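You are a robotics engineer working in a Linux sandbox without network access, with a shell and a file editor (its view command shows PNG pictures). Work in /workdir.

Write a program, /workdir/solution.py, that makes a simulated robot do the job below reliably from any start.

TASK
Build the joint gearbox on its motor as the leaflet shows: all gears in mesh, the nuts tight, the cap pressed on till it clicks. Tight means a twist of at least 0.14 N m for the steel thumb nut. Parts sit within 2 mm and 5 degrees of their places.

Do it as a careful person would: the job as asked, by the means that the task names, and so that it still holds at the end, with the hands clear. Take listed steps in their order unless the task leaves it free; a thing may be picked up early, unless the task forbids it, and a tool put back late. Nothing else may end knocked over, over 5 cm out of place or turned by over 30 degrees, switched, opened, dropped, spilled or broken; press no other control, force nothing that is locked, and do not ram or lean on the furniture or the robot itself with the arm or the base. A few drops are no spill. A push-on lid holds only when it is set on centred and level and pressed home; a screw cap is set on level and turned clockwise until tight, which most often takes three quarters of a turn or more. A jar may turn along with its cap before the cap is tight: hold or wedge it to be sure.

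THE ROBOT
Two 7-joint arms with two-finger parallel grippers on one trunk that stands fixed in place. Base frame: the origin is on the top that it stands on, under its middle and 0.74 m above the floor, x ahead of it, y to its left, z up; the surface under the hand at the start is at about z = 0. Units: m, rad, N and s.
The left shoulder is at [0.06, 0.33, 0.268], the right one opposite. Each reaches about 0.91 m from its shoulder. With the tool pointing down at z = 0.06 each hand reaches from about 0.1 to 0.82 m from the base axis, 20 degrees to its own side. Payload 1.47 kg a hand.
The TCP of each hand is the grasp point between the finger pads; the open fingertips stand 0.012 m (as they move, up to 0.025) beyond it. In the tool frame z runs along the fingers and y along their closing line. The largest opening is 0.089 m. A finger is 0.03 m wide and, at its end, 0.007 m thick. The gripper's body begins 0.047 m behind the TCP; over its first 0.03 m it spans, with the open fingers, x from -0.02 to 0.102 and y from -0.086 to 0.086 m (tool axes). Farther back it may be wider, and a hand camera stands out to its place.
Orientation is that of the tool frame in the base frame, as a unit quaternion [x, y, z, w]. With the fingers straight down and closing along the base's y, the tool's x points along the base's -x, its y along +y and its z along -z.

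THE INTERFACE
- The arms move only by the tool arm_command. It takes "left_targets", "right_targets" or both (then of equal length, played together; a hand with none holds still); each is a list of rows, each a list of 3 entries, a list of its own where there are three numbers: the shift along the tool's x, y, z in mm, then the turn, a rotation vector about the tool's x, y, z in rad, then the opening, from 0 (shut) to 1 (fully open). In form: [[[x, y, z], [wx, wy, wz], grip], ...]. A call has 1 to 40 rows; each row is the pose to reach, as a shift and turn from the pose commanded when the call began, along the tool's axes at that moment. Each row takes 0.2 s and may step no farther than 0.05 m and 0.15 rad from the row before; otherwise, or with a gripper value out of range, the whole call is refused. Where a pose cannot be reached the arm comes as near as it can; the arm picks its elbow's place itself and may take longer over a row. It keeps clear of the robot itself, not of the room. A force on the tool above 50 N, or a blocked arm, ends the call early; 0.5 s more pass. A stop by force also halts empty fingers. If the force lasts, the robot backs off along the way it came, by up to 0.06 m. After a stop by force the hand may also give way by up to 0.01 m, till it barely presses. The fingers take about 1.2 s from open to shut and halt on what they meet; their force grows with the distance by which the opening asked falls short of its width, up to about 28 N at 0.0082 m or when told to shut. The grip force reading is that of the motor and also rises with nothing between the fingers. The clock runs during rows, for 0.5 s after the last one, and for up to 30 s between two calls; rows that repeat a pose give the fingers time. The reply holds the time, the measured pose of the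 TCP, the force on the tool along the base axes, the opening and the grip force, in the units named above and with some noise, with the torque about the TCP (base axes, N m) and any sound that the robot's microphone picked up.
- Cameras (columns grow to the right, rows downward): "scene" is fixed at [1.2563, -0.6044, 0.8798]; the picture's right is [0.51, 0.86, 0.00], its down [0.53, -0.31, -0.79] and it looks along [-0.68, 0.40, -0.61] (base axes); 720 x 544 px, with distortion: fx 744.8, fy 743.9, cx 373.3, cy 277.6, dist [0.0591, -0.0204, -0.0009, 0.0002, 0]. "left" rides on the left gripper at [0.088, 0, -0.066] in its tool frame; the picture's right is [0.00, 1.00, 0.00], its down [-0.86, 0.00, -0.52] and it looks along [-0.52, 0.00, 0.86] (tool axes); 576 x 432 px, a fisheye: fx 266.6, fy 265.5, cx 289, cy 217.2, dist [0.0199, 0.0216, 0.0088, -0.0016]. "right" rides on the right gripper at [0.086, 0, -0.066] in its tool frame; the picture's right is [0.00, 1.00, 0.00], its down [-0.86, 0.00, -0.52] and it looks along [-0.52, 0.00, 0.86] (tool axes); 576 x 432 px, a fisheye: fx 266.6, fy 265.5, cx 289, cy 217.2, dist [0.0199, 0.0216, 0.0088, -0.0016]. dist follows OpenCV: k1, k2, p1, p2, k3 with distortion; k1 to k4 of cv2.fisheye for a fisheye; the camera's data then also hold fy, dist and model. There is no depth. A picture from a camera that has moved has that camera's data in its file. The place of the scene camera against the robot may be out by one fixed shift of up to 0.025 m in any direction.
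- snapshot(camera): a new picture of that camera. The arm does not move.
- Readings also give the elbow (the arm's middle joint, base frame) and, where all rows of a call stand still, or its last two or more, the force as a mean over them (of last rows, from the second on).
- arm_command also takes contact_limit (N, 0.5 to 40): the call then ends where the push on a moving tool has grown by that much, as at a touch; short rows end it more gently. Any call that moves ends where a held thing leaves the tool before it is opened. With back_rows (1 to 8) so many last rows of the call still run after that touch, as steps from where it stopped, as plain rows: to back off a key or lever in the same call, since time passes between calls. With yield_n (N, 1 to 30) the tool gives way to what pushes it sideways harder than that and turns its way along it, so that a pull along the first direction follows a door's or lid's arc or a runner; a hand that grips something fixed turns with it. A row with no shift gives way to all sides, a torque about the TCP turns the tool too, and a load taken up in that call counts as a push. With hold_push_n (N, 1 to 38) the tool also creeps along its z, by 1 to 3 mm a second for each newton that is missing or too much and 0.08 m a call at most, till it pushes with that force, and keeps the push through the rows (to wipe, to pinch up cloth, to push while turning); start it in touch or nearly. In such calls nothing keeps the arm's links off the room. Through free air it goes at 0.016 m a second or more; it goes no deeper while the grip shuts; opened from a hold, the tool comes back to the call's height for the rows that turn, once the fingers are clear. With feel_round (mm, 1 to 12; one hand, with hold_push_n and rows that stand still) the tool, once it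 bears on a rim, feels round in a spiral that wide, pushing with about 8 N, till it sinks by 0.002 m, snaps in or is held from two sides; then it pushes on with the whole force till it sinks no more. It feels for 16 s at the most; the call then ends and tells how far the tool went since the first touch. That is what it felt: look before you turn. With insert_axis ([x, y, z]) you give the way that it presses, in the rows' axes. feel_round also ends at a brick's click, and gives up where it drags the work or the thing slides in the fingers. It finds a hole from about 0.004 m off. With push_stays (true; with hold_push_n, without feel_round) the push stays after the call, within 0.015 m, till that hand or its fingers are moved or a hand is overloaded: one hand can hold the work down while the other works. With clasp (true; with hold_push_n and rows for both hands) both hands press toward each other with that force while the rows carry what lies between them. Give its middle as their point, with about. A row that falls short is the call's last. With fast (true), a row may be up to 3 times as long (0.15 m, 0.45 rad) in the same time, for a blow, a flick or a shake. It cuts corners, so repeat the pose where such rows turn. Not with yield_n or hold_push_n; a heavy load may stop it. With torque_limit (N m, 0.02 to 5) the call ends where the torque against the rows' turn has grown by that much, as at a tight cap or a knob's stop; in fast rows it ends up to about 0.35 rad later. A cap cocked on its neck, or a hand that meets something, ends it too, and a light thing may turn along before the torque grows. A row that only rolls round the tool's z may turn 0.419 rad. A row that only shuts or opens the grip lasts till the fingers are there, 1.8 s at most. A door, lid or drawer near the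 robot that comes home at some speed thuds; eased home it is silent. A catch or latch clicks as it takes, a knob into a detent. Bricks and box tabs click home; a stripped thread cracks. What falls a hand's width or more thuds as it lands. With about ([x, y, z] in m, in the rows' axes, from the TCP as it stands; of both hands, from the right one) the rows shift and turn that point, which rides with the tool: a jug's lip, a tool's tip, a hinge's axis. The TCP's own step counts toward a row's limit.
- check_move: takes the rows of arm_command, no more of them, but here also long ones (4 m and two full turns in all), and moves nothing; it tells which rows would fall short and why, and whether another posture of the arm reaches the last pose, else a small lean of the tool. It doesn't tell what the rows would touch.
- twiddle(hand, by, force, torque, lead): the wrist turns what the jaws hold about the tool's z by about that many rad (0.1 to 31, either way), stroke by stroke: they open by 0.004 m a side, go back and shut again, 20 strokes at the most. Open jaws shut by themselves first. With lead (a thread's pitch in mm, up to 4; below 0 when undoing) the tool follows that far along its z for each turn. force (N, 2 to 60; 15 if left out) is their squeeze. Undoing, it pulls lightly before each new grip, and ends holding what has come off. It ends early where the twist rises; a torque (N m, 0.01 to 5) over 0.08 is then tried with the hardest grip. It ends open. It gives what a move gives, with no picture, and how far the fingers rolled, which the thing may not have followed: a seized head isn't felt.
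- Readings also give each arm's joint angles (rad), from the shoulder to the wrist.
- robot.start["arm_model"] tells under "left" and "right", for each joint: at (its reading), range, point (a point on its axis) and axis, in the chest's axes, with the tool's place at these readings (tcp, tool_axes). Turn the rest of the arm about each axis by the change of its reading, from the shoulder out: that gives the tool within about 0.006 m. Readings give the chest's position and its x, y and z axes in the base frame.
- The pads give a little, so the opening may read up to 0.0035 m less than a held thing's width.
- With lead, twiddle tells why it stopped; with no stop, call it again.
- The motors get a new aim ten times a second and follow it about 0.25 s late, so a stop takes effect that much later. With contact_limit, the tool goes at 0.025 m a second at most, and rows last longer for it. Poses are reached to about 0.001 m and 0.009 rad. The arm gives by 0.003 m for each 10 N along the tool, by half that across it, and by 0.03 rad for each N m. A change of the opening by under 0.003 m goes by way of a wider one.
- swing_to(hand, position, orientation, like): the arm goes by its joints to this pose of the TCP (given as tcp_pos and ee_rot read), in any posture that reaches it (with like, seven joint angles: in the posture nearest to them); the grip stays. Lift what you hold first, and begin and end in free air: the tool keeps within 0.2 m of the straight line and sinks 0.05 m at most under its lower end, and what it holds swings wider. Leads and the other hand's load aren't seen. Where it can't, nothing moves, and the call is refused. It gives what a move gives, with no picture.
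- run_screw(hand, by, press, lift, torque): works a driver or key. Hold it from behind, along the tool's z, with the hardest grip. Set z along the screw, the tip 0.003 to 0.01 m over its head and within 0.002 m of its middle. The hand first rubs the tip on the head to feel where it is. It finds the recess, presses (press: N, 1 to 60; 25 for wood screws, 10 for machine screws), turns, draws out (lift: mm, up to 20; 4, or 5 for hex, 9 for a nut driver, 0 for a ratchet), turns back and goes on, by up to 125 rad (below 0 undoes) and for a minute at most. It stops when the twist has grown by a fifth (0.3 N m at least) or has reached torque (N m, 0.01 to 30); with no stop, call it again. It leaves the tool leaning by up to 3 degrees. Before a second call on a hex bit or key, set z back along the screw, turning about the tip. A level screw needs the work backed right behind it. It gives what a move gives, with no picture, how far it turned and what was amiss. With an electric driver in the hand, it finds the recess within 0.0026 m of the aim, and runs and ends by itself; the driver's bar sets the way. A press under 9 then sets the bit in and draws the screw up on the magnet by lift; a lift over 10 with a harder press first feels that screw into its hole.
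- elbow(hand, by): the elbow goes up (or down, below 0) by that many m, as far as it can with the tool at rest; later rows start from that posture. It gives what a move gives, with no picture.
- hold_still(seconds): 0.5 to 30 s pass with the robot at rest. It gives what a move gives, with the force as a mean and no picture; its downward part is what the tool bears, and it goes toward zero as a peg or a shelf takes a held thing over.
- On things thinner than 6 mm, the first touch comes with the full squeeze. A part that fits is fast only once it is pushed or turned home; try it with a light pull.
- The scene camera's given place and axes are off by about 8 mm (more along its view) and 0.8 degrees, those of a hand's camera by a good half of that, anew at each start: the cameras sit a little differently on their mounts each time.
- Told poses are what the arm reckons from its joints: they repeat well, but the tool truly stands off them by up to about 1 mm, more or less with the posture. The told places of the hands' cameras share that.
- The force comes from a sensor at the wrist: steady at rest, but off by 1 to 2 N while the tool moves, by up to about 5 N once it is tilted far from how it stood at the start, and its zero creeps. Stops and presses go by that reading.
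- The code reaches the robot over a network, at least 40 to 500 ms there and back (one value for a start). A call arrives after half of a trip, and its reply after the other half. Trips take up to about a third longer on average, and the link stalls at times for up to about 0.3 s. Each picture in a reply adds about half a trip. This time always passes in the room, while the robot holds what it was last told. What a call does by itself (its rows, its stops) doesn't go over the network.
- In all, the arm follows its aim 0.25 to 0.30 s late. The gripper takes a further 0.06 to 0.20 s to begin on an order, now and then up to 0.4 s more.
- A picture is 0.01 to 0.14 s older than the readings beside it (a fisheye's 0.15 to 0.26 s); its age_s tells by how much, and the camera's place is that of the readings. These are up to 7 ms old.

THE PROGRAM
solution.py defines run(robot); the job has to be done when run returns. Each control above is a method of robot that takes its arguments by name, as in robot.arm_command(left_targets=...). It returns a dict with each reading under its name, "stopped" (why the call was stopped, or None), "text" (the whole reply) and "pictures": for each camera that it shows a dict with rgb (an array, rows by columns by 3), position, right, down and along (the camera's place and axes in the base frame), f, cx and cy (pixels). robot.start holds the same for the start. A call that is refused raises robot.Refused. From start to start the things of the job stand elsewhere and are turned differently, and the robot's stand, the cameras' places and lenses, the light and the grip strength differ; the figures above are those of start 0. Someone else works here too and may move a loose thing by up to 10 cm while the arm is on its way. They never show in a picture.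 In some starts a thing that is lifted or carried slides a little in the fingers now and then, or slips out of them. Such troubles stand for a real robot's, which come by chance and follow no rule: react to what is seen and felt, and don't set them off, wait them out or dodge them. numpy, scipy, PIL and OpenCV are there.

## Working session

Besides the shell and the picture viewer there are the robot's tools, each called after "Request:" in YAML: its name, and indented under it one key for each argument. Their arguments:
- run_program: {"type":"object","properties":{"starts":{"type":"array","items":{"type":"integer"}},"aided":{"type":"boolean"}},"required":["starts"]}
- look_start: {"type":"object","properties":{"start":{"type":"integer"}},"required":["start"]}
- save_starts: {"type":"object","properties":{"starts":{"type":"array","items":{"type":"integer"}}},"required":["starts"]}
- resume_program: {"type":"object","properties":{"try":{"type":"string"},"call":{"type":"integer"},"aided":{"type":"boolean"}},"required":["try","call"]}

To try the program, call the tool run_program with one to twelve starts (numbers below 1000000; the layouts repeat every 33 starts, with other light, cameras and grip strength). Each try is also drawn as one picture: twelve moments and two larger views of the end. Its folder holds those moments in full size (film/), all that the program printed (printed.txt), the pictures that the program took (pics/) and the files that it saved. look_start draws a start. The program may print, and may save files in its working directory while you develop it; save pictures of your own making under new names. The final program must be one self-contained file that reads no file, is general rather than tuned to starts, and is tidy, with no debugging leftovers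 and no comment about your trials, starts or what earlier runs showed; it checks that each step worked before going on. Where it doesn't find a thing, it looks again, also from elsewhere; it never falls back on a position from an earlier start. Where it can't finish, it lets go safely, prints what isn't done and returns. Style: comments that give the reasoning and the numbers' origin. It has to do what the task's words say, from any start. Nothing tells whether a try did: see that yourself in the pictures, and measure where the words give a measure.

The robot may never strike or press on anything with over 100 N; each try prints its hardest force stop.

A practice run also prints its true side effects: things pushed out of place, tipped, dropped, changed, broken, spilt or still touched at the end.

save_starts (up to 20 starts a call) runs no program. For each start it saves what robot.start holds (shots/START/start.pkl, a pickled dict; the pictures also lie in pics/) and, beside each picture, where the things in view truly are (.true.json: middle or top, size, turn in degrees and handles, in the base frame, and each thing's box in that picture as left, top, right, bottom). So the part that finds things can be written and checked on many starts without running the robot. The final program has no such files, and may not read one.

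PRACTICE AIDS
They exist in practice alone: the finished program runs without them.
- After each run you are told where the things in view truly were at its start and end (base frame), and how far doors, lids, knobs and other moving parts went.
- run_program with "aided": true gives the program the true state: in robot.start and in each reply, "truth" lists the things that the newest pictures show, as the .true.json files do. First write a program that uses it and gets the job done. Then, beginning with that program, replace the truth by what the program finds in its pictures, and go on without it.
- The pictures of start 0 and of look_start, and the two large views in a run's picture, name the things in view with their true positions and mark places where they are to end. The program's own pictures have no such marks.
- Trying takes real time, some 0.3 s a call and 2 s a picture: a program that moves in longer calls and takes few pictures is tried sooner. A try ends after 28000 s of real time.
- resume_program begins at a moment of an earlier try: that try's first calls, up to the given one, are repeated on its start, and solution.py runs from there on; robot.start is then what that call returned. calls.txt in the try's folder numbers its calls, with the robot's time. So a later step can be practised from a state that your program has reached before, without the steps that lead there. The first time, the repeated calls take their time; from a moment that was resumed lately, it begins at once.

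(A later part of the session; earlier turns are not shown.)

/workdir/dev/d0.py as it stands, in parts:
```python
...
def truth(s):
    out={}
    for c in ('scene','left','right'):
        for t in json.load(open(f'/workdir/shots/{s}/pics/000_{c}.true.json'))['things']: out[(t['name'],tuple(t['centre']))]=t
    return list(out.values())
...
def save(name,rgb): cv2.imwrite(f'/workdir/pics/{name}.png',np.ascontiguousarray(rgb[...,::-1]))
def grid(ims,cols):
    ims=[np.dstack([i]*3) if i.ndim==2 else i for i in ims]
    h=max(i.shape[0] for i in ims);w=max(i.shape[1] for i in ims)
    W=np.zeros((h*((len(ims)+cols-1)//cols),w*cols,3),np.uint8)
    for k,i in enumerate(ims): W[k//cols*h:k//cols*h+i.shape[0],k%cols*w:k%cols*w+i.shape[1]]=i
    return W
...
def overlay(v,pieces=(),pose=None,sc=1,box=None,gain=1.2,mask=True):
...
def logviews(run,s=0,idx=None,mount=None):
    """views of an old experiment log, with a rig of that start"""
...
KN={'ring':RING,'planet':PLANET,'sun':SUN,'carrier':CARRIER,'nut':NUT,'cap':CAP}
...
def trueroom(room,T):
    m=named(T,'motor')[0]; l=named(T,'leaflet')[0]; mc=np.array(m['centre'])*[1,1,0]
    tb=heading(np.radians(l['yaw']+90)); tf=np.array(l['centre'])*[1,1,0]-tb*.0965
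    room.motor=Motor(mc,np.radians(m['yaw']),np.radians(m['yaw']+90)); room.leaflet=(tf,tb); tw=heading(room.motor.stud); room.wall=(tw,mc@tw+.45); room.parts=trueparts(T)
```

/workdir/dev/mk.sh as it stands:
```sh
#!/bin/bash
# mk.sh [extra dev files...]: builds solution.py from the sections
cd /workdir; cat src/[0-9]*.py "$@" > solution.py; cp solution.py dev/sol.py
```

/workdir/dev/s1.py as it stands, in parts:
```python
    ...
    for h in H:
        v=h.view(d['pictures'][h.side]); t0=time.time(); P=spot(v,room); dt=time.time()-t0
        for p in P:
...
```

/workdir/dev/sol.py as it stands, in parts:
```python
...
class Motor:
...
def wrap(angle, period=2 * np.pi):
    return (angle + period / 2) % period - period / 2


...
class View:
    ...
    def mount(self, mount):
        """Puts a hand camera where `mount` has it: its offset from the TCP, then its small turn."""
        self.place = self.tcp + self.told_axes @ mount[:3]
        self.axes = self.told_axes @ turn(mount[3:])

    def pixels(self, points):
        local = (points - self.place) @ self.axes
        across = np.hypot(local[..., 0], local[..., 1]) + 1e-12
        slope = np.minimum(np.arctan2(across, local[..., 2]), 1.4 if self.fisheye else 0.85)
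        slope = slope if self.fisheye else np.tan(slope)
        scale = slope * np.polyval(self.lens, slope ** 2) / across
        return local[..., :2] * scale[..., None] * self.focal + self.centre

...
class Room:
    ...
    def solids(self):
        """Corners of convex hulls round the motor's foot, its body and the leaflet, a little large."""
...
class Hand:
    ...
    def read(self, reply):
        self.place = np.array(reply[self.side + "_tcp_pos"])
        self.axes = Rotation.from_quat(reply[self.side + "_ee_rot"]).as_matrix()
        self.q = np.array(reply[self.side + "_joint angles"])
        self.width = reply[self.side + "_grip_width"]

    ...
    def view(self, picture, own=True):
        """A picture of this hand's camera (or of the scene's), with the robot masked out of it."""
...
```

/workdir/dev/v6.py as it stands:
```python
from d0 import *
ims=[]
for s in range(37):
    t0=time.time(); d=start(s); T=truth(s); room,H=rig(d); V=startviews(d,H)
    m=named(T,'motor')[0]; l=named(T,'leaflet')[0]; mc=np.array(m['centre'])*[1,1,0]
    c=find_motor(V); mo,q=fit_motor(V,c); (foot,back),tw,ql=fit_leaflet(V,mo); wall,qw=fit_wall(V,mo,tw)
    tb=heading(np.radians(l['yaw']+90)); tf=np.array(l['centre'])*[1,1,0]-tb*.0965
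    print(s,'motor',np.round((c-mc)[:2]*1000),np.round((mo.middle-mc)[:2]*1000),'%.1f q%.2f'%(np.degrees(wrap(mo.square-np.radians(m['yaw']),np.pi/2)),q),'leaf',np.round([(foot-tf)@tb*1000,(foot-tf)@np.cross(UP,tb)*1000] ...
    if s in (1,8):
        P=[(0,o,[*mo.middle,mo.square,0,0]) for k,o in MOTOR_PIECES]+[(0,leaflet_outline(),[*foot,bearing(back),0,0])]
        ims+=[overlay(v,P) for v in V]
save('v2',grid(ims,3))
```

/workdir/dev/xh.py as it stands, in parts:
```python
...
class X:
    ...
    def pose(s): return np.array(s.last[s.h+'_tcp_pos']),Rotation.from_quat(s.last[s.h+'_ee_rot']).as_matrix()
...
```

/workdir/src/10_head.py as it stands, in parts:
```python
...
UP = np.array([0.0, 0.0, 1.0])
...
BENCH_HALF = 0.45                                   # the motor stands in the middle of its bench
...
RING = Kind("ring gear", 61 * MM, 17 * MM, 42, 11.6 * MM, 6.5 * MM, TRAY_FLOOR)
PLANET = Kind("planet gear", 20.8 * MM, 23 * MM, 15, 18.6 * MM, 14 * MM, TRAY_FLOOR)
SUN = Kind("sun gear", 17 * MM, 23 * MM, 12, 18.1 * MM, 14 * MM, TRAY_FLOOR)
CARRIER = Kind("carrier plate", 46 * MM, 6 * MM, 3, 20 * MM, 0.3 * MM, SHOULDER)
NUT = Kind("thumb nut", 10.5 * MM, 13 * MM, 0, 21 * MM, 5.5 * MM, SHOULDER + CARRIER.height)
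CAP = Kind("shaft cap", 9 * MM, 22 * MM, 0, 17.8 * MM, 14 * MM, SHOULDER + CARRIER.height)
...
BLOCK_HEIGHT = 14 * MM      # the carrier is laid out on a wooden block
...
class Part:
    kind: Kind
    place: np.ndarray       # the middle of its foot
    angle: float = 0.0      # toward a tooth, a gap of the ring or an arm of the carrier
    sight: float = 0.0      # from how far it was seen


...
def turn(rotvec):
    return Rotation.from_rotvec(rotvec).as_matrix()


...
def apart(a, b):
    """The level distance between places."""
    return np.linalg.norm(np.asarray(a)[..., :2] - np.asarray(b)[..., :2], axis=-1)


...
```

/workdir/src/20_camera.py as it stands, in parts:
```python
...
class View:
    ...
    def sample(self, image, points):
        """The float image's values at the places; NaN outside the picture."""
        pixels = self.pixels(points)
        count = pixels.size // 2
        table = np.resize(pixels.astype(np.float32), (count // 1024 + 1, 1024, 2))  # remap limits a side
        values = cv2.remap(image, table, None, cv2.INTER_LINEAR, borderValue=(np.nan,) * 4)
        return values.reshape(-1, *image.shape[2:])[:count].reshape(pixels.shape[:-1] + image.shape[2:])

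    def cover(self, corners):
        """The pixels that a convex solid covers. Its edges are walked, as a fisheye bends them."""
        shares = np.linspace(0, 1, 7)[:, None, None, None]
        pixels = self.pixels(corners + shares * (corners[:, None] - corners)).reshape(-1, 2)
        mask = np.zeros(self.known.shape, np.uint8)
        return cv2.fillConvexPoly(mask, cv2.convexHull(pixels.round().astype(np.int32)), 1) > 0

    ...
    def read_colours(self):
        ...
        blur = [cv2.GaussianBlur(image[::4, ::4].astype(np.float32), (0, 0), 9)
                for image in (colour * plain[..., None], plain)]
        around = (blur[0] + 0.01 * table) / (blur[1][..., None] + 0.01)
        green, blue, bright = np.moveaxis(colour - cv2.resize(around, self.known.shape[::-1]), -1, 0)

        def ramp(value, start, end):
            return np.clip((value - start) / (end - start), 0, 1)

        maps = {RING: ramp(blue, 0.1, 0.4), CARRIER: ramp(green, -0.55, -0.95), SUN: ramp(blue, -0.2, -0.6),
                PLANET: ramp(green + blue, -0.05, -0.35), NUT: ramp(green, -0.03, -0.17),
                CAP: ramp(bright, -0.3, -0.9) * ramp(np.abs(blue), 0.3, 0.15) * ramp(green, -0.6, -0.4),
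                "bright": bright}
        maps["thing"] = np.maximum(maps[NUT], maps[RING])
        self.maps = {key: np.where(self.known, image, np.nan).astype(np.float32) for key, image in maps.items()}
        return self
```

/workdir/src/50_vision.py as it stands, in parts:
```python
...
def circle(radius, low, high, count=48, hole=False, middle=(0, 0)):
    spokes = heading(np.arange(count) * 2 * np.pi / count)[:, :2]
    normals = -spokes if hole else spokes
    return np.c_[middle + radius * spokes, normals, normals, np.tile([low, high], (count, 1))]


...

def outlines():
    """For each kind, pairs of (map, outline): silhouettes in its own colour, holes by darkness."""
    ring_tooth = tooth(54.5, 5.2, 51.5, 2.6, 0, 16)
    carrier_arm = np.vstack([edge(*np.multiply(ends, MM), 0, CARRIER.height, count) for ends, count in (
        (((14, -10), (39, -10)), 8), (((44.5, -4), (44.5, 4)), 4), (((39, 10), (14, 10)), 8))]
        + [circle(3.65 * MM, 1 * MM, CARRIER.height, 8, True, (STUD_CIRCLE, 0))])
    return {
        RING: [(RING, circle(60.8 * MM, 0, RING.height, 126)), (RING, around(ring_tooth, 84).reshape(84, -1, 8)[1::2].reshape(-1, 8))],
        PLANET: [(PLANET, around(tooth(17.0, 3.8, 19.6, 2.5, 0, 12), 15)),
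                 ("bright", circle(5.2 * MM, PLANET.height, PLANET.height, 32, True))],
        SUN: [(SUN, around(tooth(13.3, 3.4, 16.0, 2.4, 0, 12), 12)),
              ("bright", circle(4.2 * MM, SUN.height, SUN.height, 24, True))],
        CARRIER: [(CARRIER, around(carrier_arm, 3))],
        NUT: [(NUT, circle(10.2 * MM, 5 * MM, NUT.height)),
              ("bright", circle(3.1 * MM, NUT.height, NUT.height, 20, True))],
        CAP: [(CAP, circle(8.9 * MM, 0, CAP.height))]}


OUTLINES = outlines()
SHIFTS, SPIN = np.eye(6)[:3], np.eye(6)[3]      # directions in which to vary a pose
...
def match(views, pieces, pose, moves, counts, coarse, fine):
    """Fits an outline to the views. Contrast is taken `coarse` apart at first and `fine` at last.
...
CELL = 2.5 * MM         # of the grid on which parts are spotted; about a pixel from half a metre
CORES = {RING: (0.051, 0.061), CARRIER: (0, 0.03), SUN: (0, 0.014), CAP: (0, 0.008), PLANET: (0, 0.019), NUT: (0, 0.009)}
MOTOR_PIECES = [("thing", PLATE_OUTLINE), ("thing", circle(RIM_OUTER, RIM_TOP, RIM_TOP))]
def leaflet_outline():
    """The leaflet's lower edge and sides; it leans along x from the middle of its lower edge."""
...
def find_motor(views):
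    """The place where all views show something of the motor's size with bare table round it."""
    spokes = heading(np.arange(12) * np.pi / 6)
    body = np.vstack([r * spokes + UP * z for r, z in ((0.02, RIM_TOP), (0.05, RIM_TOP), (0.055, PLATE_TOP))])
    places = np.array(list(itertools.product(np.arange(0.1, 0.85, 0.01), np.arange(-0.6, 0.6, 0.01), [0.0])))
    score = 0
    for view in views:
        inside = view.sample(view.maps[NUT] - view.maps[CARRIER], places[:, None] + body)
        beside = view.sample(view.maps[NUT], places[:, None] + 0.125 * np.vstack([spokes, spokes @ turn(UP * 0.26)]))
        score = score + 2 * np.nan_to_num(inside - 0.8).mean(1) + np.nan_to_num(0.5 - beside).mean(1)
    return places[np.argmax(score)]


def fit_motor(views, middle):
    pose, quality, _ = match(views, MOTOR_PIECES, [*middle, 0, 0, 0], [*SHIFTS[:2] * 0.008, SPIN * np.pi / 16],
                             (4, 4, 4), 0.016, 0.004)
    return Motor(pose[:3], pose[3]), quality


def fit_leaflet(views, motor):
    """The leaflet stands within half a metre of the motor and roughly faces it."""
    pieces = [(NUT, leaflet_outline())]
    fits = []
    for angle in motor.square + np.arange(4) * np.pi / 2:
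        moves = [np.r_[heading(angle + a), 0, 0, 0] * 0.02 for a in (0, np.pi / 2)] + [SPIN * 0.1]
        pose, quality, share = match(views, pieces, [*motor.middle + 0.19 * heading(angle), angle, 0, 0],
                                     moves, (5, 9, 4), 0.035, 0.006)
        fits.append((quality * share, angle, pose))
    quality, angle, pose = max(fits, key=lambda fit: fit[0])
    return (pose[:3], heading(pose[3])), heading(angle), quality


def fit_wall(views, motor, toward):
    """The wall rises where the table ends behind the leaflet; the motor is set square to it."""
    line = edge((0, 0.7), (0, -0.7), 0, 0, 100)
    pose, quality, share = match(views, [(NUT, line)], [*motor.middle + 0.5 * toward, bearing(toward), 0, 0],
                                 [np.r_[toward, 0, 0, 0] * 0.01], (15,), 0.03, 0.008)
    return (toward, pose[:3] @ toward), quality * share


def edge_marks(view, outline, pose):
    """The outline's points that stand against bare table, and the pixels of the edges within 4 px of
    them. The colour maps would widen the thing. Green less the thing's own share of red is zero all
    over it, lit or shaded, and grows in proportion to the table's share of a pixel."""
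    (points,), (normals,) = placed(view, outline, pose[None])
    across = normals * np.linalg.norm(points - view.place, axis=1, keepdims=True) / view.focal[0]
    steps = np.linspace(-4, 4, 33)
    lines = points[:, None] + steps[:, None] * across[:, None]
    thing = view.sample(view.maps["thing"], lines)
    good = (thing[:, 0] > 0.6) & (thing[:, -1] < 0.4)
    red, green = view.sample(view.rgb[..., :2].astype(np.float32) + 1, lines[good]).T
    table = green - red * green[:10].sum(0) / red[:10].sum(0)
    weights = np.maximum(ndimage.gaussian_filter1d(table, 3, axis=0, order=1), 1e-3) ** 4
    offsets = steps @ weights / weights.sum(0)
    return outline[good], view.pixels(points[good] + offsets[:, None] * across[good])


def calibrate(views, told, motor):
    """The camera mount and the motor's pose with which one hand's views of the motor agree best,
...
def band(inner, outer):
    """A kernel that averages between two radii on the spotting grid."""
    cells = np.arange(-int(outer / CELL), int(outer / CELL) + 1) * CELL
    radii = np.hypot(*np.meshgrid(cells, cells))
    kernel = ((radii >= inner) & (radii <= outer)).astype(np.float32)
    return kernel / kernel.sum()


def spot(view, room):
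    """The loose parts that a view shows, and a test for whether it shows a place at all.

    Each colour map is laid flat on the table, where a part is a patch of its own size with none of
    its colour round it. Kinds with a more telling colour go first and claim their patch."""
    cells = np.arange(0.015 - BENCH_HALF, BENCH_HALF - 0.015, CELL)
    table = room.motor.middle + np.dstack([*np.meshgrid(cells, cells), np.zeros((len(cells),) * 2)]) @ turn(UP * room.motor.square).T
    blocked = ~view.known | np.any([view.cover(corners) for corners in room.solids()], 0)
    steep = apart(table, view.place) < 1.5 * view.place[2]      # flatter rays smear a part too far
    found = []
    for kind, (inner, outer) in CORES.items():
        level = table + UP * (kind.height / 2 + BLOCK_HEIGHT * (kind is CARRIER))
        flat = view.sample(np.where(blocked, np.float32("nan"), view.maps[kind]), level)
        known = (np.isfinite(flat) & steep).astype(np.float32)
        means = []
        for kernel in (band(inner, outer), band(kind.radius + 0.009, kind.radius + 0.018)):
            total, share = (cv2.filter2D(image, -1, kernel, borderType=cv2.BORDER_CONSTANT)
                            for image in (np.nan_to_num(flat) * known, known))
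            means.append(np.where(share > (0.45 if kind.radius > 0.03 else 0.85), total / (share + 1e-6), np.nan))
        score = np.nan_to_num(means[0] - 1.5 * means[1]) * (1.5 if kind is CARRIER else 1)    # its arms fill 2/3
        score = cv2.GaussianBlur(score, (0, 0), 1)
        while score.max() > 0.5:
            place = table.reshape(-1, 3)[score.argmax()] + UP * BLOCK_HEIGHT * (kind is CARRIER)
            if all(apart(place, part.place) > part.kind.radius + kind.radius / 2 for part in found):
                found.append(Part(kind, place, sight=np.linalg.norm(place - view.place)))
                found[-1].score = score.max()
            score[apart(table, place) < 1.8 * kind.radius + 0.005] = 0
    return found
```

View /workdir/pics/s1.png

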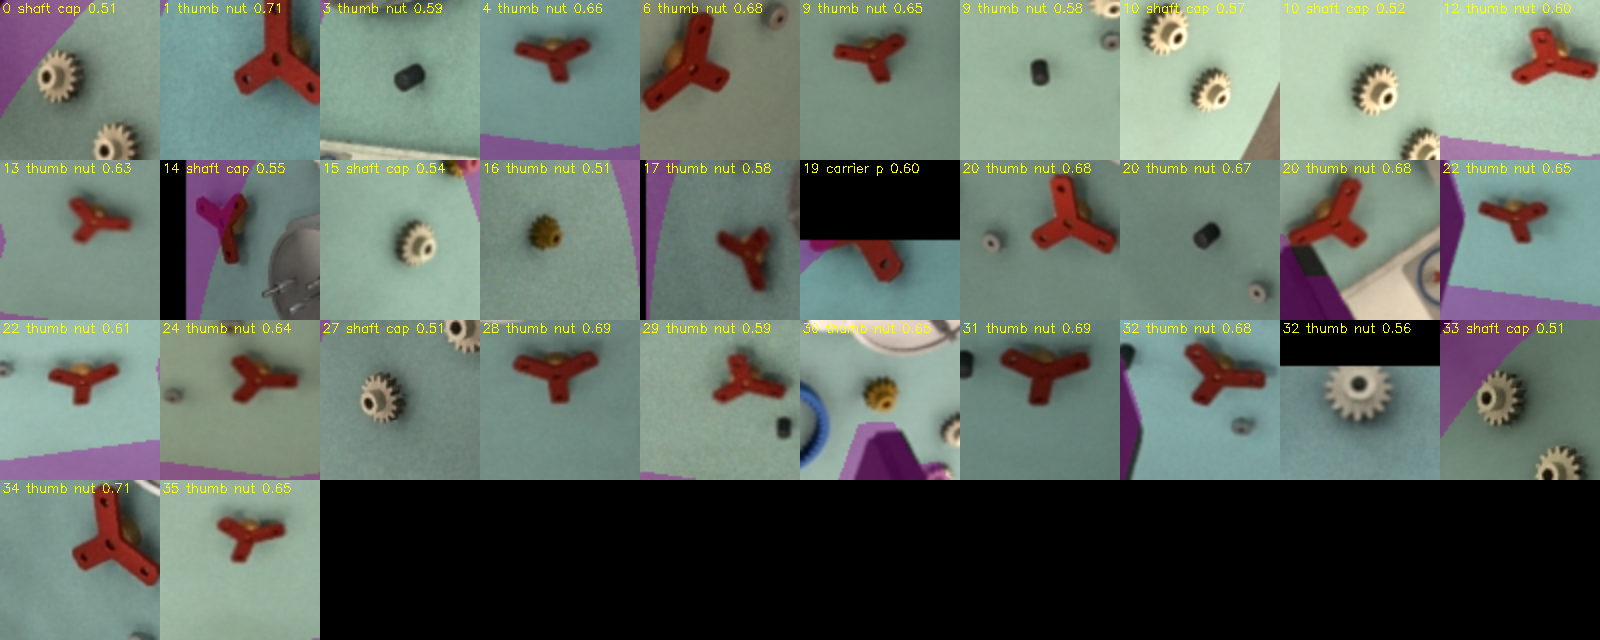

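```bash
cd /workdir && python - <<'EOF'
s=open('src/50_vision.py').read()
a=s.index('def spot(')
s=s[:a]+'''def spot(view, room):
    """Brings the room's list of loose parts up to date with a view.

    Each colour map is laid flat on the table, where a part is a patch of its own size with bare
    table round it. What the view does not show counts a little against a part."""
    cells = np.arange(0.015 - BENCH_HALF, BENCH_HALF - 0.015, CELL)
    table = room.motor.middle + np.dstack(np.meshgrid(cells, cells, 0.0)) @ turn(UP * room.motor.square).T
    blocked = np.any([view.cover(corners) for corners in room.solids()], 0)
    steep = apart(table, view.place) < 1.6 * view.place[2]      # flatter rays smear a part too far
    anything = np.maximum(view.maps["thing"], view.maps[CAP] ** 3)
    for kind, core in CORES.items():
        foot = BLOCK_HEIGHT * (kind is CARRIER)
        layers = np.where(blocked[..., None], np.float32("nan"), np.dstack([view.maps[kind], anything]))
        flat = view.sample(layers, table + UP * (foot + kind.height / 2))
        flat[~steep | np.isnan(flat[..., 0])] = 0.3
        filled = cv2.filter2D(flat, -1, band(*core)) * (1.4 if kind is CARRIER else 1)     # gaps between arms
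        beside = cv2.filter2D(flat[..., 1], -1, band(kind.radius + 0.009, kind.radius + 0.018))
        score = cv2.GaussianBlur(filled[..., 0] - 1.5 * beside, (0, 0), 1)
        room.parts = [part for part in room.parts if part.kind is not kind
                      or filled[..., 1].flat[apart(table, part.place).argmin()] > 0.2]
        while score.max() > 0.45:
            place = table.reshape(-1, 3)[score.argmax()] + UP * foot
            part = Part(kind, place, trust=score.max() + kind.radius - np.linalg.norm(place - view.place) / 2)
            rivals = [other for other in room.parts if overlap(part, other)]
            if all(part.trust > other.trust - 0.05 * (other.kind is kind) for other in rivals):
                room.parts = [other for other in room.parts if other not in rivals] + [part]
            score[apart(table, place) < 1.8 * kind.radius + 0.005] = 0


def overlap(a, b):
    """Whether two sightings can't both be true. Something may lie inside the ring, though."""
    inside = (a.kind is RING) != (b.kind is RING) and apart(a.place, b.place) < 0.04
    return not inside and apart(a.place, b.place) < 0.85 * (a.kind.radius + b.kind.radius)


'''
s=s.replace('''def outlines():''','''def outlines():''').replace('[(NUT, leaflet_outline())]','[("thing", leaflet_outline())]').replace('[(NUT, line)]','[("thing", line)]')
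s=s.replace('view.maps[NUT] - view.maps[CARRIER]','view.maps[NUT]').replace('beside = view.sample(view.maps[NUT], places','beside = view.sample(view.maps["thing"], places')
open('src/50_vision.py','w').write(s)
s=open('src/10_head.py').read()
s=s.replace("    sight: float = 0.0      # from how far it was seen","    trust: float = 0.0      # how clearly and from how near it was seen")
open('src/10_head.py','w').write(s)
s=open('src/20_camera.py').read()
a=s.index('        maps = {RING'); b=s.index('        self.maps = {key')
s=s[:a]+'''        red, gold, not_green = ramp(green, -0.55, -0.95), ramp(blue, -0.2, -0.6), ramp(green, -0.03, -0.17)
        maps = {RING: ramp(blue, 0.1, 0.4), CARRIER: red, SUN: gold * (1 - red),
                PLANET: ramp(green + blue, -0.05, -0.35) * (1 - np.maximum(red, gold)),
                NUT: not_green * (1 - np.maximum(red, gold)) * ramp(bright, -1.1, -0.7),
                CAP: ramp(bright, -0.3, -0.9) * ramp(np.abs(blue), 0.3, 0.15) * ramp(green, -0.6, -0.4),
                "bright": bright}
        maps["thing"] = np.maximum(not_green, maps[RING])
'''+s[b:]
open('src/20_camera.py','w').write(s)
s=open('dev/s1.py').read()
s=s.replace("P=spot(v,room);","TP=room.parts; room.parts=[]; spot(v,room); P=room.parts; room.parts=TP;").replace("p.score","p.trust")
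open('dev/s1.py','w').write(s)
EOF
dev/mk.sh && cd dev && python s1.py; python v6.py | awk '{print}' | cut -c1-150 | tail -37
```

```text
['ring gear', 'planet gear', 'planet gear', 'planet gear', 'sun gear', 'carrier plate', 'steel thumb nut', 'steel thumb nut', 'steel thumb nut', 'shaft cap', 'joint motor', 'gearbox leaflet', 'round wooden block']
ring gear 51 score [0.198 0.362 0.67  0.775] err [ 5.218  9.945 13.5  ]
planet gear 129 score [0.279 0.517 0.656 0.757] err [ 5.698 12.681 21.024]
sun gear 48 score [0.259 0.54  0.693 0.762] err [ 4.924 10.727 12.971]
carrier plate 44 score [0.338 0.462 0.568 0.691] err [ 8.3   13.955 23.505]
thumb nut 132 score [0.226 0.417 0.629 0.754] err [ 5.268 11.527 22.427]
shaft cap 42 score [0.246 0.362 0.562 0.685] err [ 4.812 15.169 18.554]
0.18343448638916016
45
MISS
(5, 'right', 'shaft cap', [0.335, 0.052], np.float64(0.09))
(10, 'right', 'ring gear', [0.829, -0.099], np.float64(1.4))
(29, 'right', 'planet gear', [0.646, -0.089], np.float64(1.0))
(31, 'left', 'thumb nut', [0.741, -0.099], np.float64(1.18))
0 motor [-0. 10.] [-3. 11.] 7.4 q0.45 leaf [ 1. -0.] 0.4 q0.36 wall 0.401 q0.04 1.3s
1 motor [14.  1.] [ 5. -2.] 0.7 q0.45 leaf [  1. -10.] -1.1 q0.49 wall 0.353 q0.01 1.5s
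2 motor [-10.   0.] [3. 5.] 0.0 q0.48 leaf [6. 4.] -0.1 q0.49 wall 0.452 q0.07 1.3s
3 motor [10.  0.] [ 2. -3.] 0.0 q0.65 leaf [ 1. -5.] -0.7 q0.58 wall 0.445 q0.24 1.5s
4 motor [-10.   0.] [-3.  1.] 1.4 q0.53 leaf [0. 7.] -0.4 q0.40 wall 0.458 q0.09 1.3s
5 motor [-0. 10.] [ 2. -3.] 0.4 q0.49 leaf [2. 2.] 0.3 q0.51 wall 0.444 q0.13 1.3s
6 motor [-0.  0.] [-5.  1.] -0.7 q0.50 leaf [ 2. -3.] 0.1 q0.32 wall 0.563 q0.01 1.4s
7 motor [-4. 11.] [-1. -5.] 0.7 q0.38 leaf [ 4. -7.] -0.4 q0.35 wall 0.432 q0.12 1.3s
8 motor [-0.  0.] [ 0. -2.] -0.4 q0.49 leaf [ 4. -5.] -0.2 q0.51 wall 0.449 q0.23 1.3s
9 motor [-10. -10.] [ 1. -4.] -8.4 q0.45 leaf [-12.   9.] -0.1 q0.38 wall 0.361 q0.04 1.2s
10 motor [-0.  0.] [-5. -6.] -1.4 q0.43 leaf [1. 1.] 1.1 q0.38 wall 0.425 q0.04 1.4s
11 motor [-20.   0.] [-4. -3.] -1.8 q0.39 leaf [-3. -8.] -0.9 q0.39 wall 0.436 q0.12 1.2s
12 motor [-0. 10.] [-0.  2.] 0.4 q0.62 leaf [4. 9.] -0.3 q0.52 wall 0.459 q0.03 1.3s
13 motor [ -0. -10.] [-2. -1.] 0.4 q0.43 leaf [ -4. -19.] 0.3 q0.31 wall 0.444 q0.11 1.4s
14 motor [-0. 10.] [-5.  4.] 3.5 q0.46 leaf [-3.  1.] -0.5 q0.43 wall 0.466 q0.09 1.2s
15 motor [7. 2.] [  9. -13.] 1.4 q0.45 leaf [ 7. -2.] -1.0 q0.53 wall 0.467 q0.12 1.5s
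16 motor [10.  0.] [ 4. -2.] -0.4 q0.42 leaf [ 3. -4.] -0.4 q0.53 wall 0.450 q0.20 1.4s
17 motor [ 10. -30.] [-10.  -7.] 17.9 q0.23 leaf [ -2. -13.] -4.0 q0.25 wall 0.531 q0.03 1.3s
18 motor [7. 2.] [ 8. -7.] 2.5 q0.49 leaf [13. -3.] 0.1 q0.33 wall 0.473 q0.06 1.3s
19 motor [-10.  10.] [-3. -0.] -0.4 q0.39 leaf [6. 8.] -0.0 q0.27 wall 0.451 q0.07 1.2s
20 motor [-16.   1.] [-12.   7.] 1.4 q0.32 leaf [-1.  5.] -0.2 q0.32 wall 0.458 q0.06 1.4s
21 motor [-0. 10.] [-0.  1.] 1.8 q0.45 leaf [2. 8.] -0.6 q0.48 wall 0.445 q0.04 1.3s
22 motor [-10.  10.] [ 3. -0.] 0.0 q0.47 leaf [-1. -1.] -0.9 q0.41 wall 0.480 q0.04 1.3s
23 motor [-10.   0.] [-1.  4.] 0.0 q0.48 leaf [3. 3.] -0.1 q0.52 wall 0.451 q0.27 1.3s
24 motor [10.  0.] [ 5. -1.] -0.7 q0.47 leaf [-2.  2.] -0.8 q0.32 wall 0.439 q0.05 1.2s
25 motor [-0. 10.] [ 2. -1.] 0.0 q0.64 leaf [ 2. -3.] 0.5 q0.55 wall 0.453 q0.12 1.4s
26 motor [10.  0.] [ 2. -1.] 1.1 q0.56 leaf [ 2. -2.] -0.5 q0.52 wall 0.458 q0.18 1.2s
27 motor [10. 10.] [2. 5.] -0.7 q0.47 leaf [ 6. -9.] -0.6 q0.45 wall 0.452 q0.08 1.3s
28 motor [-10.  10.] [-7. -0.] 0.7 q0.44 leaf [-2.  5.] -0.0 q0.36 wall 0.468 q0.05 1.3s
29 motor [-10.  10.] [ 2. -3.] 0.4 q0.35 leaf [-7.  7.] -3.0 q0.31 wall 0.499 q0.06 1.1s
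30 motor [-0.  0.] [-2. -5.] -0.7 q0.44 leaf [ 10. -13.] -0.0 q0.39 wall 0.446 q0.07 1.4s
31 motor [-0. 10.] [8. 7.] -0.4 q0.44 leaf [4. 1.] 0.1 q0.45 wall 0.375 q0.01 1.3s
32 motor [ -0. -10.] [2. 3.] -0.4 q0.41 leaf [ 4. -9.] -0.6 q0.35 wall 0.418 q0.01 1.3s
33 motor [ -0. -10.] [-2. -2.] 0.4 q0.58 leaf [-5.  0.] 0.2 q0.55 wall 0.435 q0.05 1.4s
34 motor [4. 1.] [6. 2.] 0.4 q0.39 leaf [2. 0.] -0.9 q0.49 wall 0.444 q0.07 1.2s
35 motor [10.  0.] [1. 2.] 0.7 q0.38 leaf [  6. -21.] 1.6 q0.35 wall 0.447 q0.13 1.5s
36 motor [10.  0.] [7. 1.] 0.0 q0.50 leaf [-3.  4.] 0.4 q0.47 wall 0.458 q0.24 1.3s
```

View /workdir/pics/s1.png

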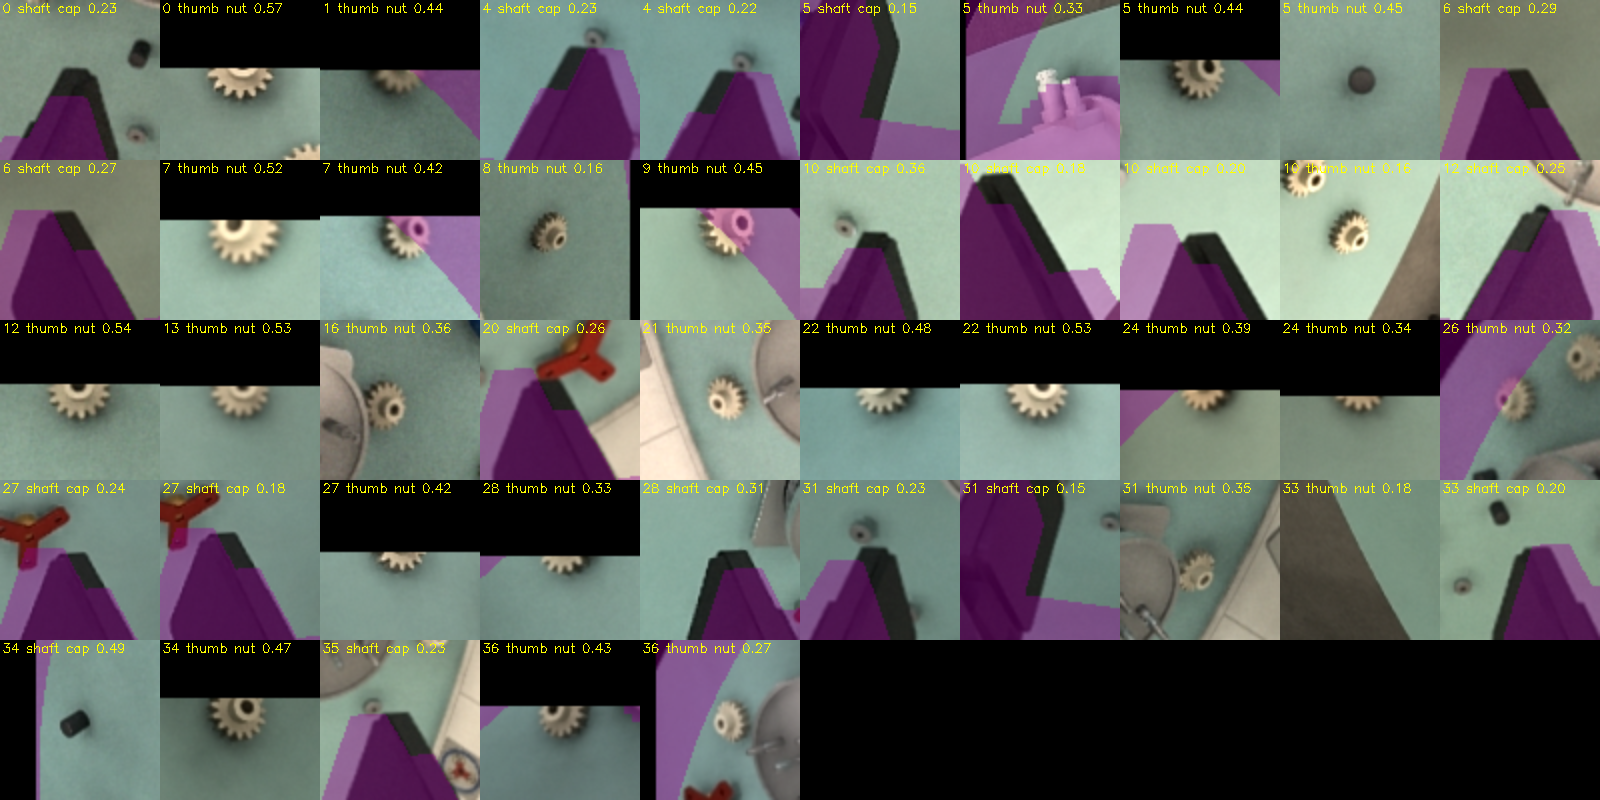

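```bash
cd /workdir && python - <<'EOF'
s=open('src/50_vision.py').read()
a=s.index('def fit_motor('); b=s.index('def fit_leaflet(')
s=s[:a]+'''def fit_motor(views, middle):
    """The motor's rough pose. Each camera is off in its own way, so each view is fitted by itself."""
    fits = [match([view], MOTOR_PIECES, [*middle, 0, 0, 0], [*SHIFTS[:2] * 0.008, SPIN * np.pi / 16],
                  (5, 5, 4), 0.016, 0.004) for view in views]
    poses = np.array([pose for pose, _, _ in fits])
    weights = np.array([max(quality * share, 0) for _, quality, share in fits])
    square = np.angle(weights ** 4 @ np.exp(4j * poses[:, 3])) / 4
    return Motor(np.average(poses[:, :3], 0, weights ** 4 + 1e-9), square), weights.max()


'''+s[b:]
a=s.index('def fit_wall('); b=s.index('def edge_marks(')
s=s[:a]+s[b:]
s=s.replace('''        flat[~steep | np.isnan(flat[..., 0])] = 0.3
''','''        unseen = ~steep | np.isnan(flat[..., 0])
        flat[unseen] = 0.3
''').replace('''        room.parts = [part for part in room.parts if part.kind is not kind
''','''        if kind in (NUT, CAP):      # or it might be a bit of something larger
            score[cv2.filter2D(unseen.astype(np.float32), -1, band(0, kind.radius + 0.006)) > 0.02] = 0
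        room.parts = [part for part in room.parts if part.kind is not kind
''').replace("score.max() + kind.radius - np","score.max() + 10 * kind.radius - np")
open('src/50_vision.py','w').write(s)
s=open('dev/v6.py').read()
s=s.replace("; wall,qw=fit_wall(V,mo,tw)","").replace("'wall %.3f q%.2f'%(wall[1]-mc@tw,qw),","")
open('dev/v6.py','w').write(s)
EOF
dev/mk.sh && cd dev && python s1.py; python v6.py | cut -c1-150 | tail -37
```

```text
['ring gear', 'planet gear', 'planet gear', 'planet gear', 'sun gear', 'carrier plate', 'steel thumb nut', 'steel thumb nut', 'steel thumb nut', 'shaft cap', 'joint motor', 'gearbox leaflet', 'round wooden block']
ring gear 51 score [0.747 0.911 1.219 1.324] err [ 5.218  9.945 13.5  ]
planet gear 132 score [0.466 0.688 0.839 0.944] err [ 5.7   12.638 21.024]
sun gear 48 score [0.412 0.693 0.846 0.915] err [ 4.924 10.727 12.971]
carrier plate 44 score [0.752 0.876 0.982 1.105] err [ 8.3   13.955 23.505]
thumb nut 129 score [0.316 0.498 0.725 0.849] err [ 5.385 11.917 22.427]
shaft cap 38 score [0.382 0.572 0.651 0.766] err [ 4.682 12.962 16.862]
0.19330763816833496
18
MISS
(5, 'right', 'shaft cap', [0.335, 0.052], np.float64(0.09))
(10, 'right', 'ring gear', [0.829, -0.099], np.float64(1.4))
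(29, 'right', 'planet gear', [0.646, -0.089], np.float64(1.0))
(31, 'left', 'thumb nut', [0.741, -0.099], np.float64(1.18))
0 motor [-0. 10.] [-2.  7.] -1.0 q0.65 leaf [ 1. -0.] 0.4 q0.37 1.4s
1 motor [14.  1.] [ 4. -1.] 0.6 q0.58 leaf [  1. -12.] -0.9 q0.49 1.4s
2 motor [-10.   0.] [-2.  5.] 1.7 q0.66 leaf [7. 5.] -0.0 q0.50 1.2s
3 motor [10.  0.] [ 2. -4.] -0.0 q0.70 leaf [ 1. -5.] -0.5 q0.58 1.3s
4 motor [-10.   0.] [-3.  3.] -0.2 q0.69 leaf [-0.  7.] -0.4 q0.39 1.3s
5 motor [-0. 10.] [ 1. -2.] 1.5 q0.62 leaf [2. 2.] 0.4 q0.51 1.2s
6 motor [-0.  0.] [-7.  0.] -0.2 q0.65 leaf [2. 8.] 0.1 q0.31 1.3s
7 motor [-4. 11.] [-2.  9.] 0.5 q0.64 leaf [ 5. -7.] -0.4 q0.35 1.1s
8 motor [-0.  0.] [1. 2.] 1.0 q0.66 leaf [ 4. -4.] -0.1 q0.51 1.3s
9 motor [-10. -10.] [-2. -4.] -1.5 q0.67 leaf [-11.   8.] 0.1 q0.39 1.3s
10 motor [-0.  0.] [-5. -1.] 0.4 q0.66 leaf [1. 2.] 0.8 q0.39 1.3s
11 motor [-20.   0.] [-7.  2.] 0.0 q0.67 leaf [-2.  2.] 0.3 q0.38 1.3s
12 motor [-0. 10.] [1. 1.] 1.0 q0.67 leaf [4. 9.] -0.1 q0.53 1.3s
13 motor [ -0. -10.] [-3. 11.] -0.5 q0.60 leaf [ -4. -19.] 0.1 q0.31 1.4s
14 motor [-0. 10.] [5. 2.] 0.6 q0.67 leaf [-3.  1.] -0.6 q0.43 1.2s
15 motor [7. 2.] [  6. -13.] 1.9 q0.65 leaf [ 7. -2.] -1.1 q0.53 1.4s
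16 motor [10.  0.] [ 3. -6.] 1.0 q0.67 leaf [ 3. -4.] -0.3 q0.53 1.2s
17 motor [ 10. -30.] [ -1. -17.] -0.3 q0.63 leaf [7. 4.] -0.5 q0.22 1.4s
18 motor [7. 2.] [ 5. -2.] 1.1 q0.63 leaf [13. -3.] 0.0 q0.33 1.3s
19 motor [-10.  10.] [-5.  4.] 0.1 q0.71 leaf [6. 5.] 0.3 q0.26 1.3s
20 motor [-16.   1.] [-15.  -3.] -0.4 q0.70 leaf [-1.  4.] -0.2 q0.33 1.3s
21 motor [-0. 10.] [5. 2.] 1.9 q0.62 leaf [2. 9.] -0.8 q0.48 1.3s
22 motor [-10.  10.] [-8. 12.] 0.2 q0.68 leaf [-1. -1.] -0.9 q0.42 1.4s
23 motor [-10.   0.] [2. 2.] 0.0 q0.70 leaf [3. 3.] 0.1 q0.52 1.2s
24 motor [10.  0.] [7. 5.] 0.1 q0.66 leaf [7. 2.] -4.8 q0.33 1.4s
25 motor [-0. 10.] [ 3. -1.] 0.6 q0.68 leaf [ 2. -3.] 0.5 q0.54 1.2s
26 motor [10.  0.] [ 2. -3.] 0.3 q0.63 leaf [ 2. -2.] -0.6 q0.52 1.4s
27 motor [10. 10.] [5. 2.] 0.3 q0.69 leaf [ 5. -9.] -0.7 q0.45 1.3s
28 motor [-10.  10.] [-1.  5.] -1.3 q0.71 leaf [-2.  4.] -0.2 q0.36 1.3s
29 motor [-10.  10.] [-16.  12.] -0.6 q0.68 leaf [-16.   2.] -0.0 q0.28 1.3s
30 motor [-0.  0.] [-2. -2.] 0.0 q0.66 leaf [ 11. -14.] 0.2 q0.39 1.4s
31 motor [-0. 10.] [2. 5.] 0.0 q0.68 leaf [4. 0.] 0.2 q0.45 1.3s
32 motor [ -0. -10.] [ 2. -6.] 0.5 q0.65 leaf [  3. -10.] -0.6 q0.35 1.3s
33 motor [ -0. -10.] [-2. -3.] 0.6 q0.65 leaf [-5.  0.] 0.2 q0.55 1.3s
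34 motor [4. 1.] [ 6. -1.] 3.3 q0.58 leaf [ 2. -1.] -0.7 q0.49 1.1s
35 motor [10.  0.] [7. 2.] 1.9 q0.63 leaf [  6. -21.] 1.8 q0.35 1.4s
36 motor [10.  0.] [1. 1.] 0.9 q0.66 leaf [-2.  8.] 0.0 q0.47 1.3s
```

```bash
cd /workdir && cat >> src/50_vision.py <<'EOF'
def measure(view, part, slack, rise=0):
    """Fits a level part to the view, within `slack` of where it is thought to be. With `rise`, its
    height is sought as well, that far each way. Returns the part and how well it fits, 0 to 1."""
    kind = part.kind
    step = 0.003 if kind in (RING, CARRIER) else 0.001
    moves, counts = [*SHIFTS[:2] * step], [int(np.ceil(slack / step))] * 2
    if rise:
        moves, counts = moves + [SHIFTS[2] * step], counts + [int(np.ceil(rise / step))]
    pose = np.r_[part.place, part.angle, 0, 0]
    if kind in (RING, PLANET, SUN):     # first as a plain drum, since teeth have many near misses
        drum = circle(kind.radius - 0.002 * (kind is not RING), 0, RING.height if kind is RING else 0.012)
        pose = match([view], [(kind, drum)], pose, moves, counts, 0.006, 0.004)[0]
        moves, counts = np.array(moves) * 0.0005 / step, [2] * len(moves)
    if kind.repeats:
        moves, counts = [*moves, SPIN * kind.period / 12], counts + [6]
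    pose, quality, share = match([view], OUTLINES[kind], pose, moves, counts, 2 * moves[0][0], 0.0008)
    return Part(kind, pose[:3], pose[3], part.trust), quality * min(1, 2 * share)


EOF
cat > dev/m1.py <<'EOF'
from d0 import *
room,H,V=logviews('007_start0',idx=range(9)); told=H[1].mount.copy()
m,mo,e=calibrate(V,told,Motor(np.array([.438,.024,0]),.04)); np.save('mount0.npy',m)
room,H,V=logviews('007_start0',idx=range(10,30),mount=m); trueroom(room,truth(0)); TP=room.parts; ims=[]
for v in V:
    room.parts=[]; spot(v,room)
    k=[k for n,k in KN.items() if n in v.tag]
    if not k: print(v.tag); continue
    c=[p for p in room.parts if p.kind is k[0]]
    if not c: print(v.tag,'not spotted',[p.kind.name for p in room.parts]); c=[p for p in TP if p.kind is k[0]]
    p=min(c,key=lambda p:apart(p.place,v.tcp)); t0=time.time(); f,q=measure(v,p,.006); dt=time.time()-t0
    t=min((t for t in TP if t.kind is f.kind),key=lambda t:apart(t.place,f.place))
    print(v.tag,v.tcp.round(3),'spot',((p.place-t.place)*1000).round(1)[:2],'fit',(f.place*1000).round(2)[:2],((f.place-t.place)*1000).round(1)[:2],'%.1f'%np.degrees(wrap(f.angle-t.angle,f.kind.period)),'q%.2f %.2fs'%(q,dt))
    u=v.pixels(f.place+UP*.01).round().astype(int); r=int((f.kind.radius+.012)/np.linalg.norm(f.place-v.place)*270); box=(max(u[0]-r,0),max(u[1]-r,0),u[0]+r,u[1]+r)
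    ims.append(overlay(v,OUTLINES[f.kind],np.r_[f.place,f.angle,0,0],sc=170/r,box=box))
save('m1',grid(ims,5))
EOF
dev/mk.sh && cd dev && python m1.py
```

```text
planet [ 0.362 -0.174  0.134] spot [0.  1.5] fit [ 274.97 -173.3 ] [-0.   0.7] 2.7 q0.60 0.03s
planet [ 0.362 -0.174  0.059] spot [2.5 1.5] fit [ 274.8  -173.12] [-0.2  0.9] 0.8 q0.88 0.02s
planet_obl [ 0.276 -0.175  0.059] spot [-2.5 -1. ] fit [ 274.88 -173.77] [-0.1  0.2] 0.4 q0.58 0.04s
sun [ 0.376 -0.21   0.134] spot [-1. -1.] fit [ 375.95 -124.2 ] [-0.  -0.2] -0.7 q0.82 0.02s
sun [ 0.376 -0.212  0.059] spot [ 1.5 -1. ] fit [ 376.14 -124.23] [ 0.1 -0.2] 0.2 q0.99 0.02s
sun_obl [ 0.376 -0.124  0.06 ] spot [-1.  4.] fit [ 375.72 -124.08] [-0.3 -0.1] 0.9 q0.65 0.04s
nut [ 0.7   -0.094  0.134] spot [3.5 1. ] fit [740.41 -86.  ] [1.4 0. ] -159.0 q0.69 0.01s
nut [ 0.699 -0.093  0.06 ] spot [3. 3.] fit [681.88 -42.87] [-0.1  0.1] 137.0 q0.66 0.01s
nut_obl [ 0.612 -0.093  0.06 ] spot [5.5 0.5] fit [613.16 -92.97] [1.2 0. ] -81.0 q0.69 0.01s
cap [ 0.66  -0.02   0.134] spot [1. 0.] fit [574.   -19.75] [0.  0.3] 105.0 q0.87 0.01s
cap [ 0.661 -0.02   0.06 ] spot [1.  2.5] fit [574.03 -19.87] [0.  0.1] 105.0 q0.83 0.01s
cap_obl [ 0.574 -0.021  0.06 ] spot [1. 0.] fit [572.53 -20.  ] [-1.5  0. ] 105.0 q0.84 0.01s
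ring not spotted ['carrier plate', 'sun gear', 'shaft cap', 'planet gear', 'planet gear', 'thumb nut', 'thumb nut']
ring [0.393 0.018 0.2  ] spot [0. 0.] fit [191.47  60.14] [-0.5  0.1] -0.2 q0.23 0.08s
ring not spotted ['carrier plate', 'sun gear', 'shaft cap', 'planet gear', 'planet gear', 'thumb nut', 'thumb nut']
ring [0.393 0.018 0.2  ] spot [0. 0.] fit [191.58  60.36] [-0.4  0.4] -0.6 q0.23 0.08s
ring_obl not spotted ['carrier plate', 'sun gear', 'shaft cap', 'planet gear', 'planet gear', 'thumb nut', 'thumb nut']
ring_obl [0.393 0.018 0.2  ] spot [0. 0.] fit [191.58  60.45] [-0.4  0.5] -0.6 q0.23 0.08s
carrier [0.594 0.065 0.134] spot [  1. -13.] fit [594.91 146.47] [ 0.9 -6.5] -0.6 q1.00 0.02s
carrier [0.594 0.066 0.059] spot [  1.  -10.5] fit [594.81 146.25] [ 0.8 -6.7] -0.6 q1.00 0.01s
carrier_obl [0.594 0.153 0.06 ] spot [ 1. -8.] fit [595.09 146.13] [ 1.1 -6.9] 0.3 q0.70 0.01s
nut_side [ 0.568 -0.138  0.05 ] spot [-112.  -32.] fit [ 500.69 -130.87] [-111.3  -37.9] -81.0 q0.17 0.01s
planet_side not spotted ['sun gear']
planet_side [ 0.454 -0.153  0.05 ] spot [0. 0.] fit [ 501.08 -107.5 ] [1.1 0.5] 0.6 q0.29 0.02s
```

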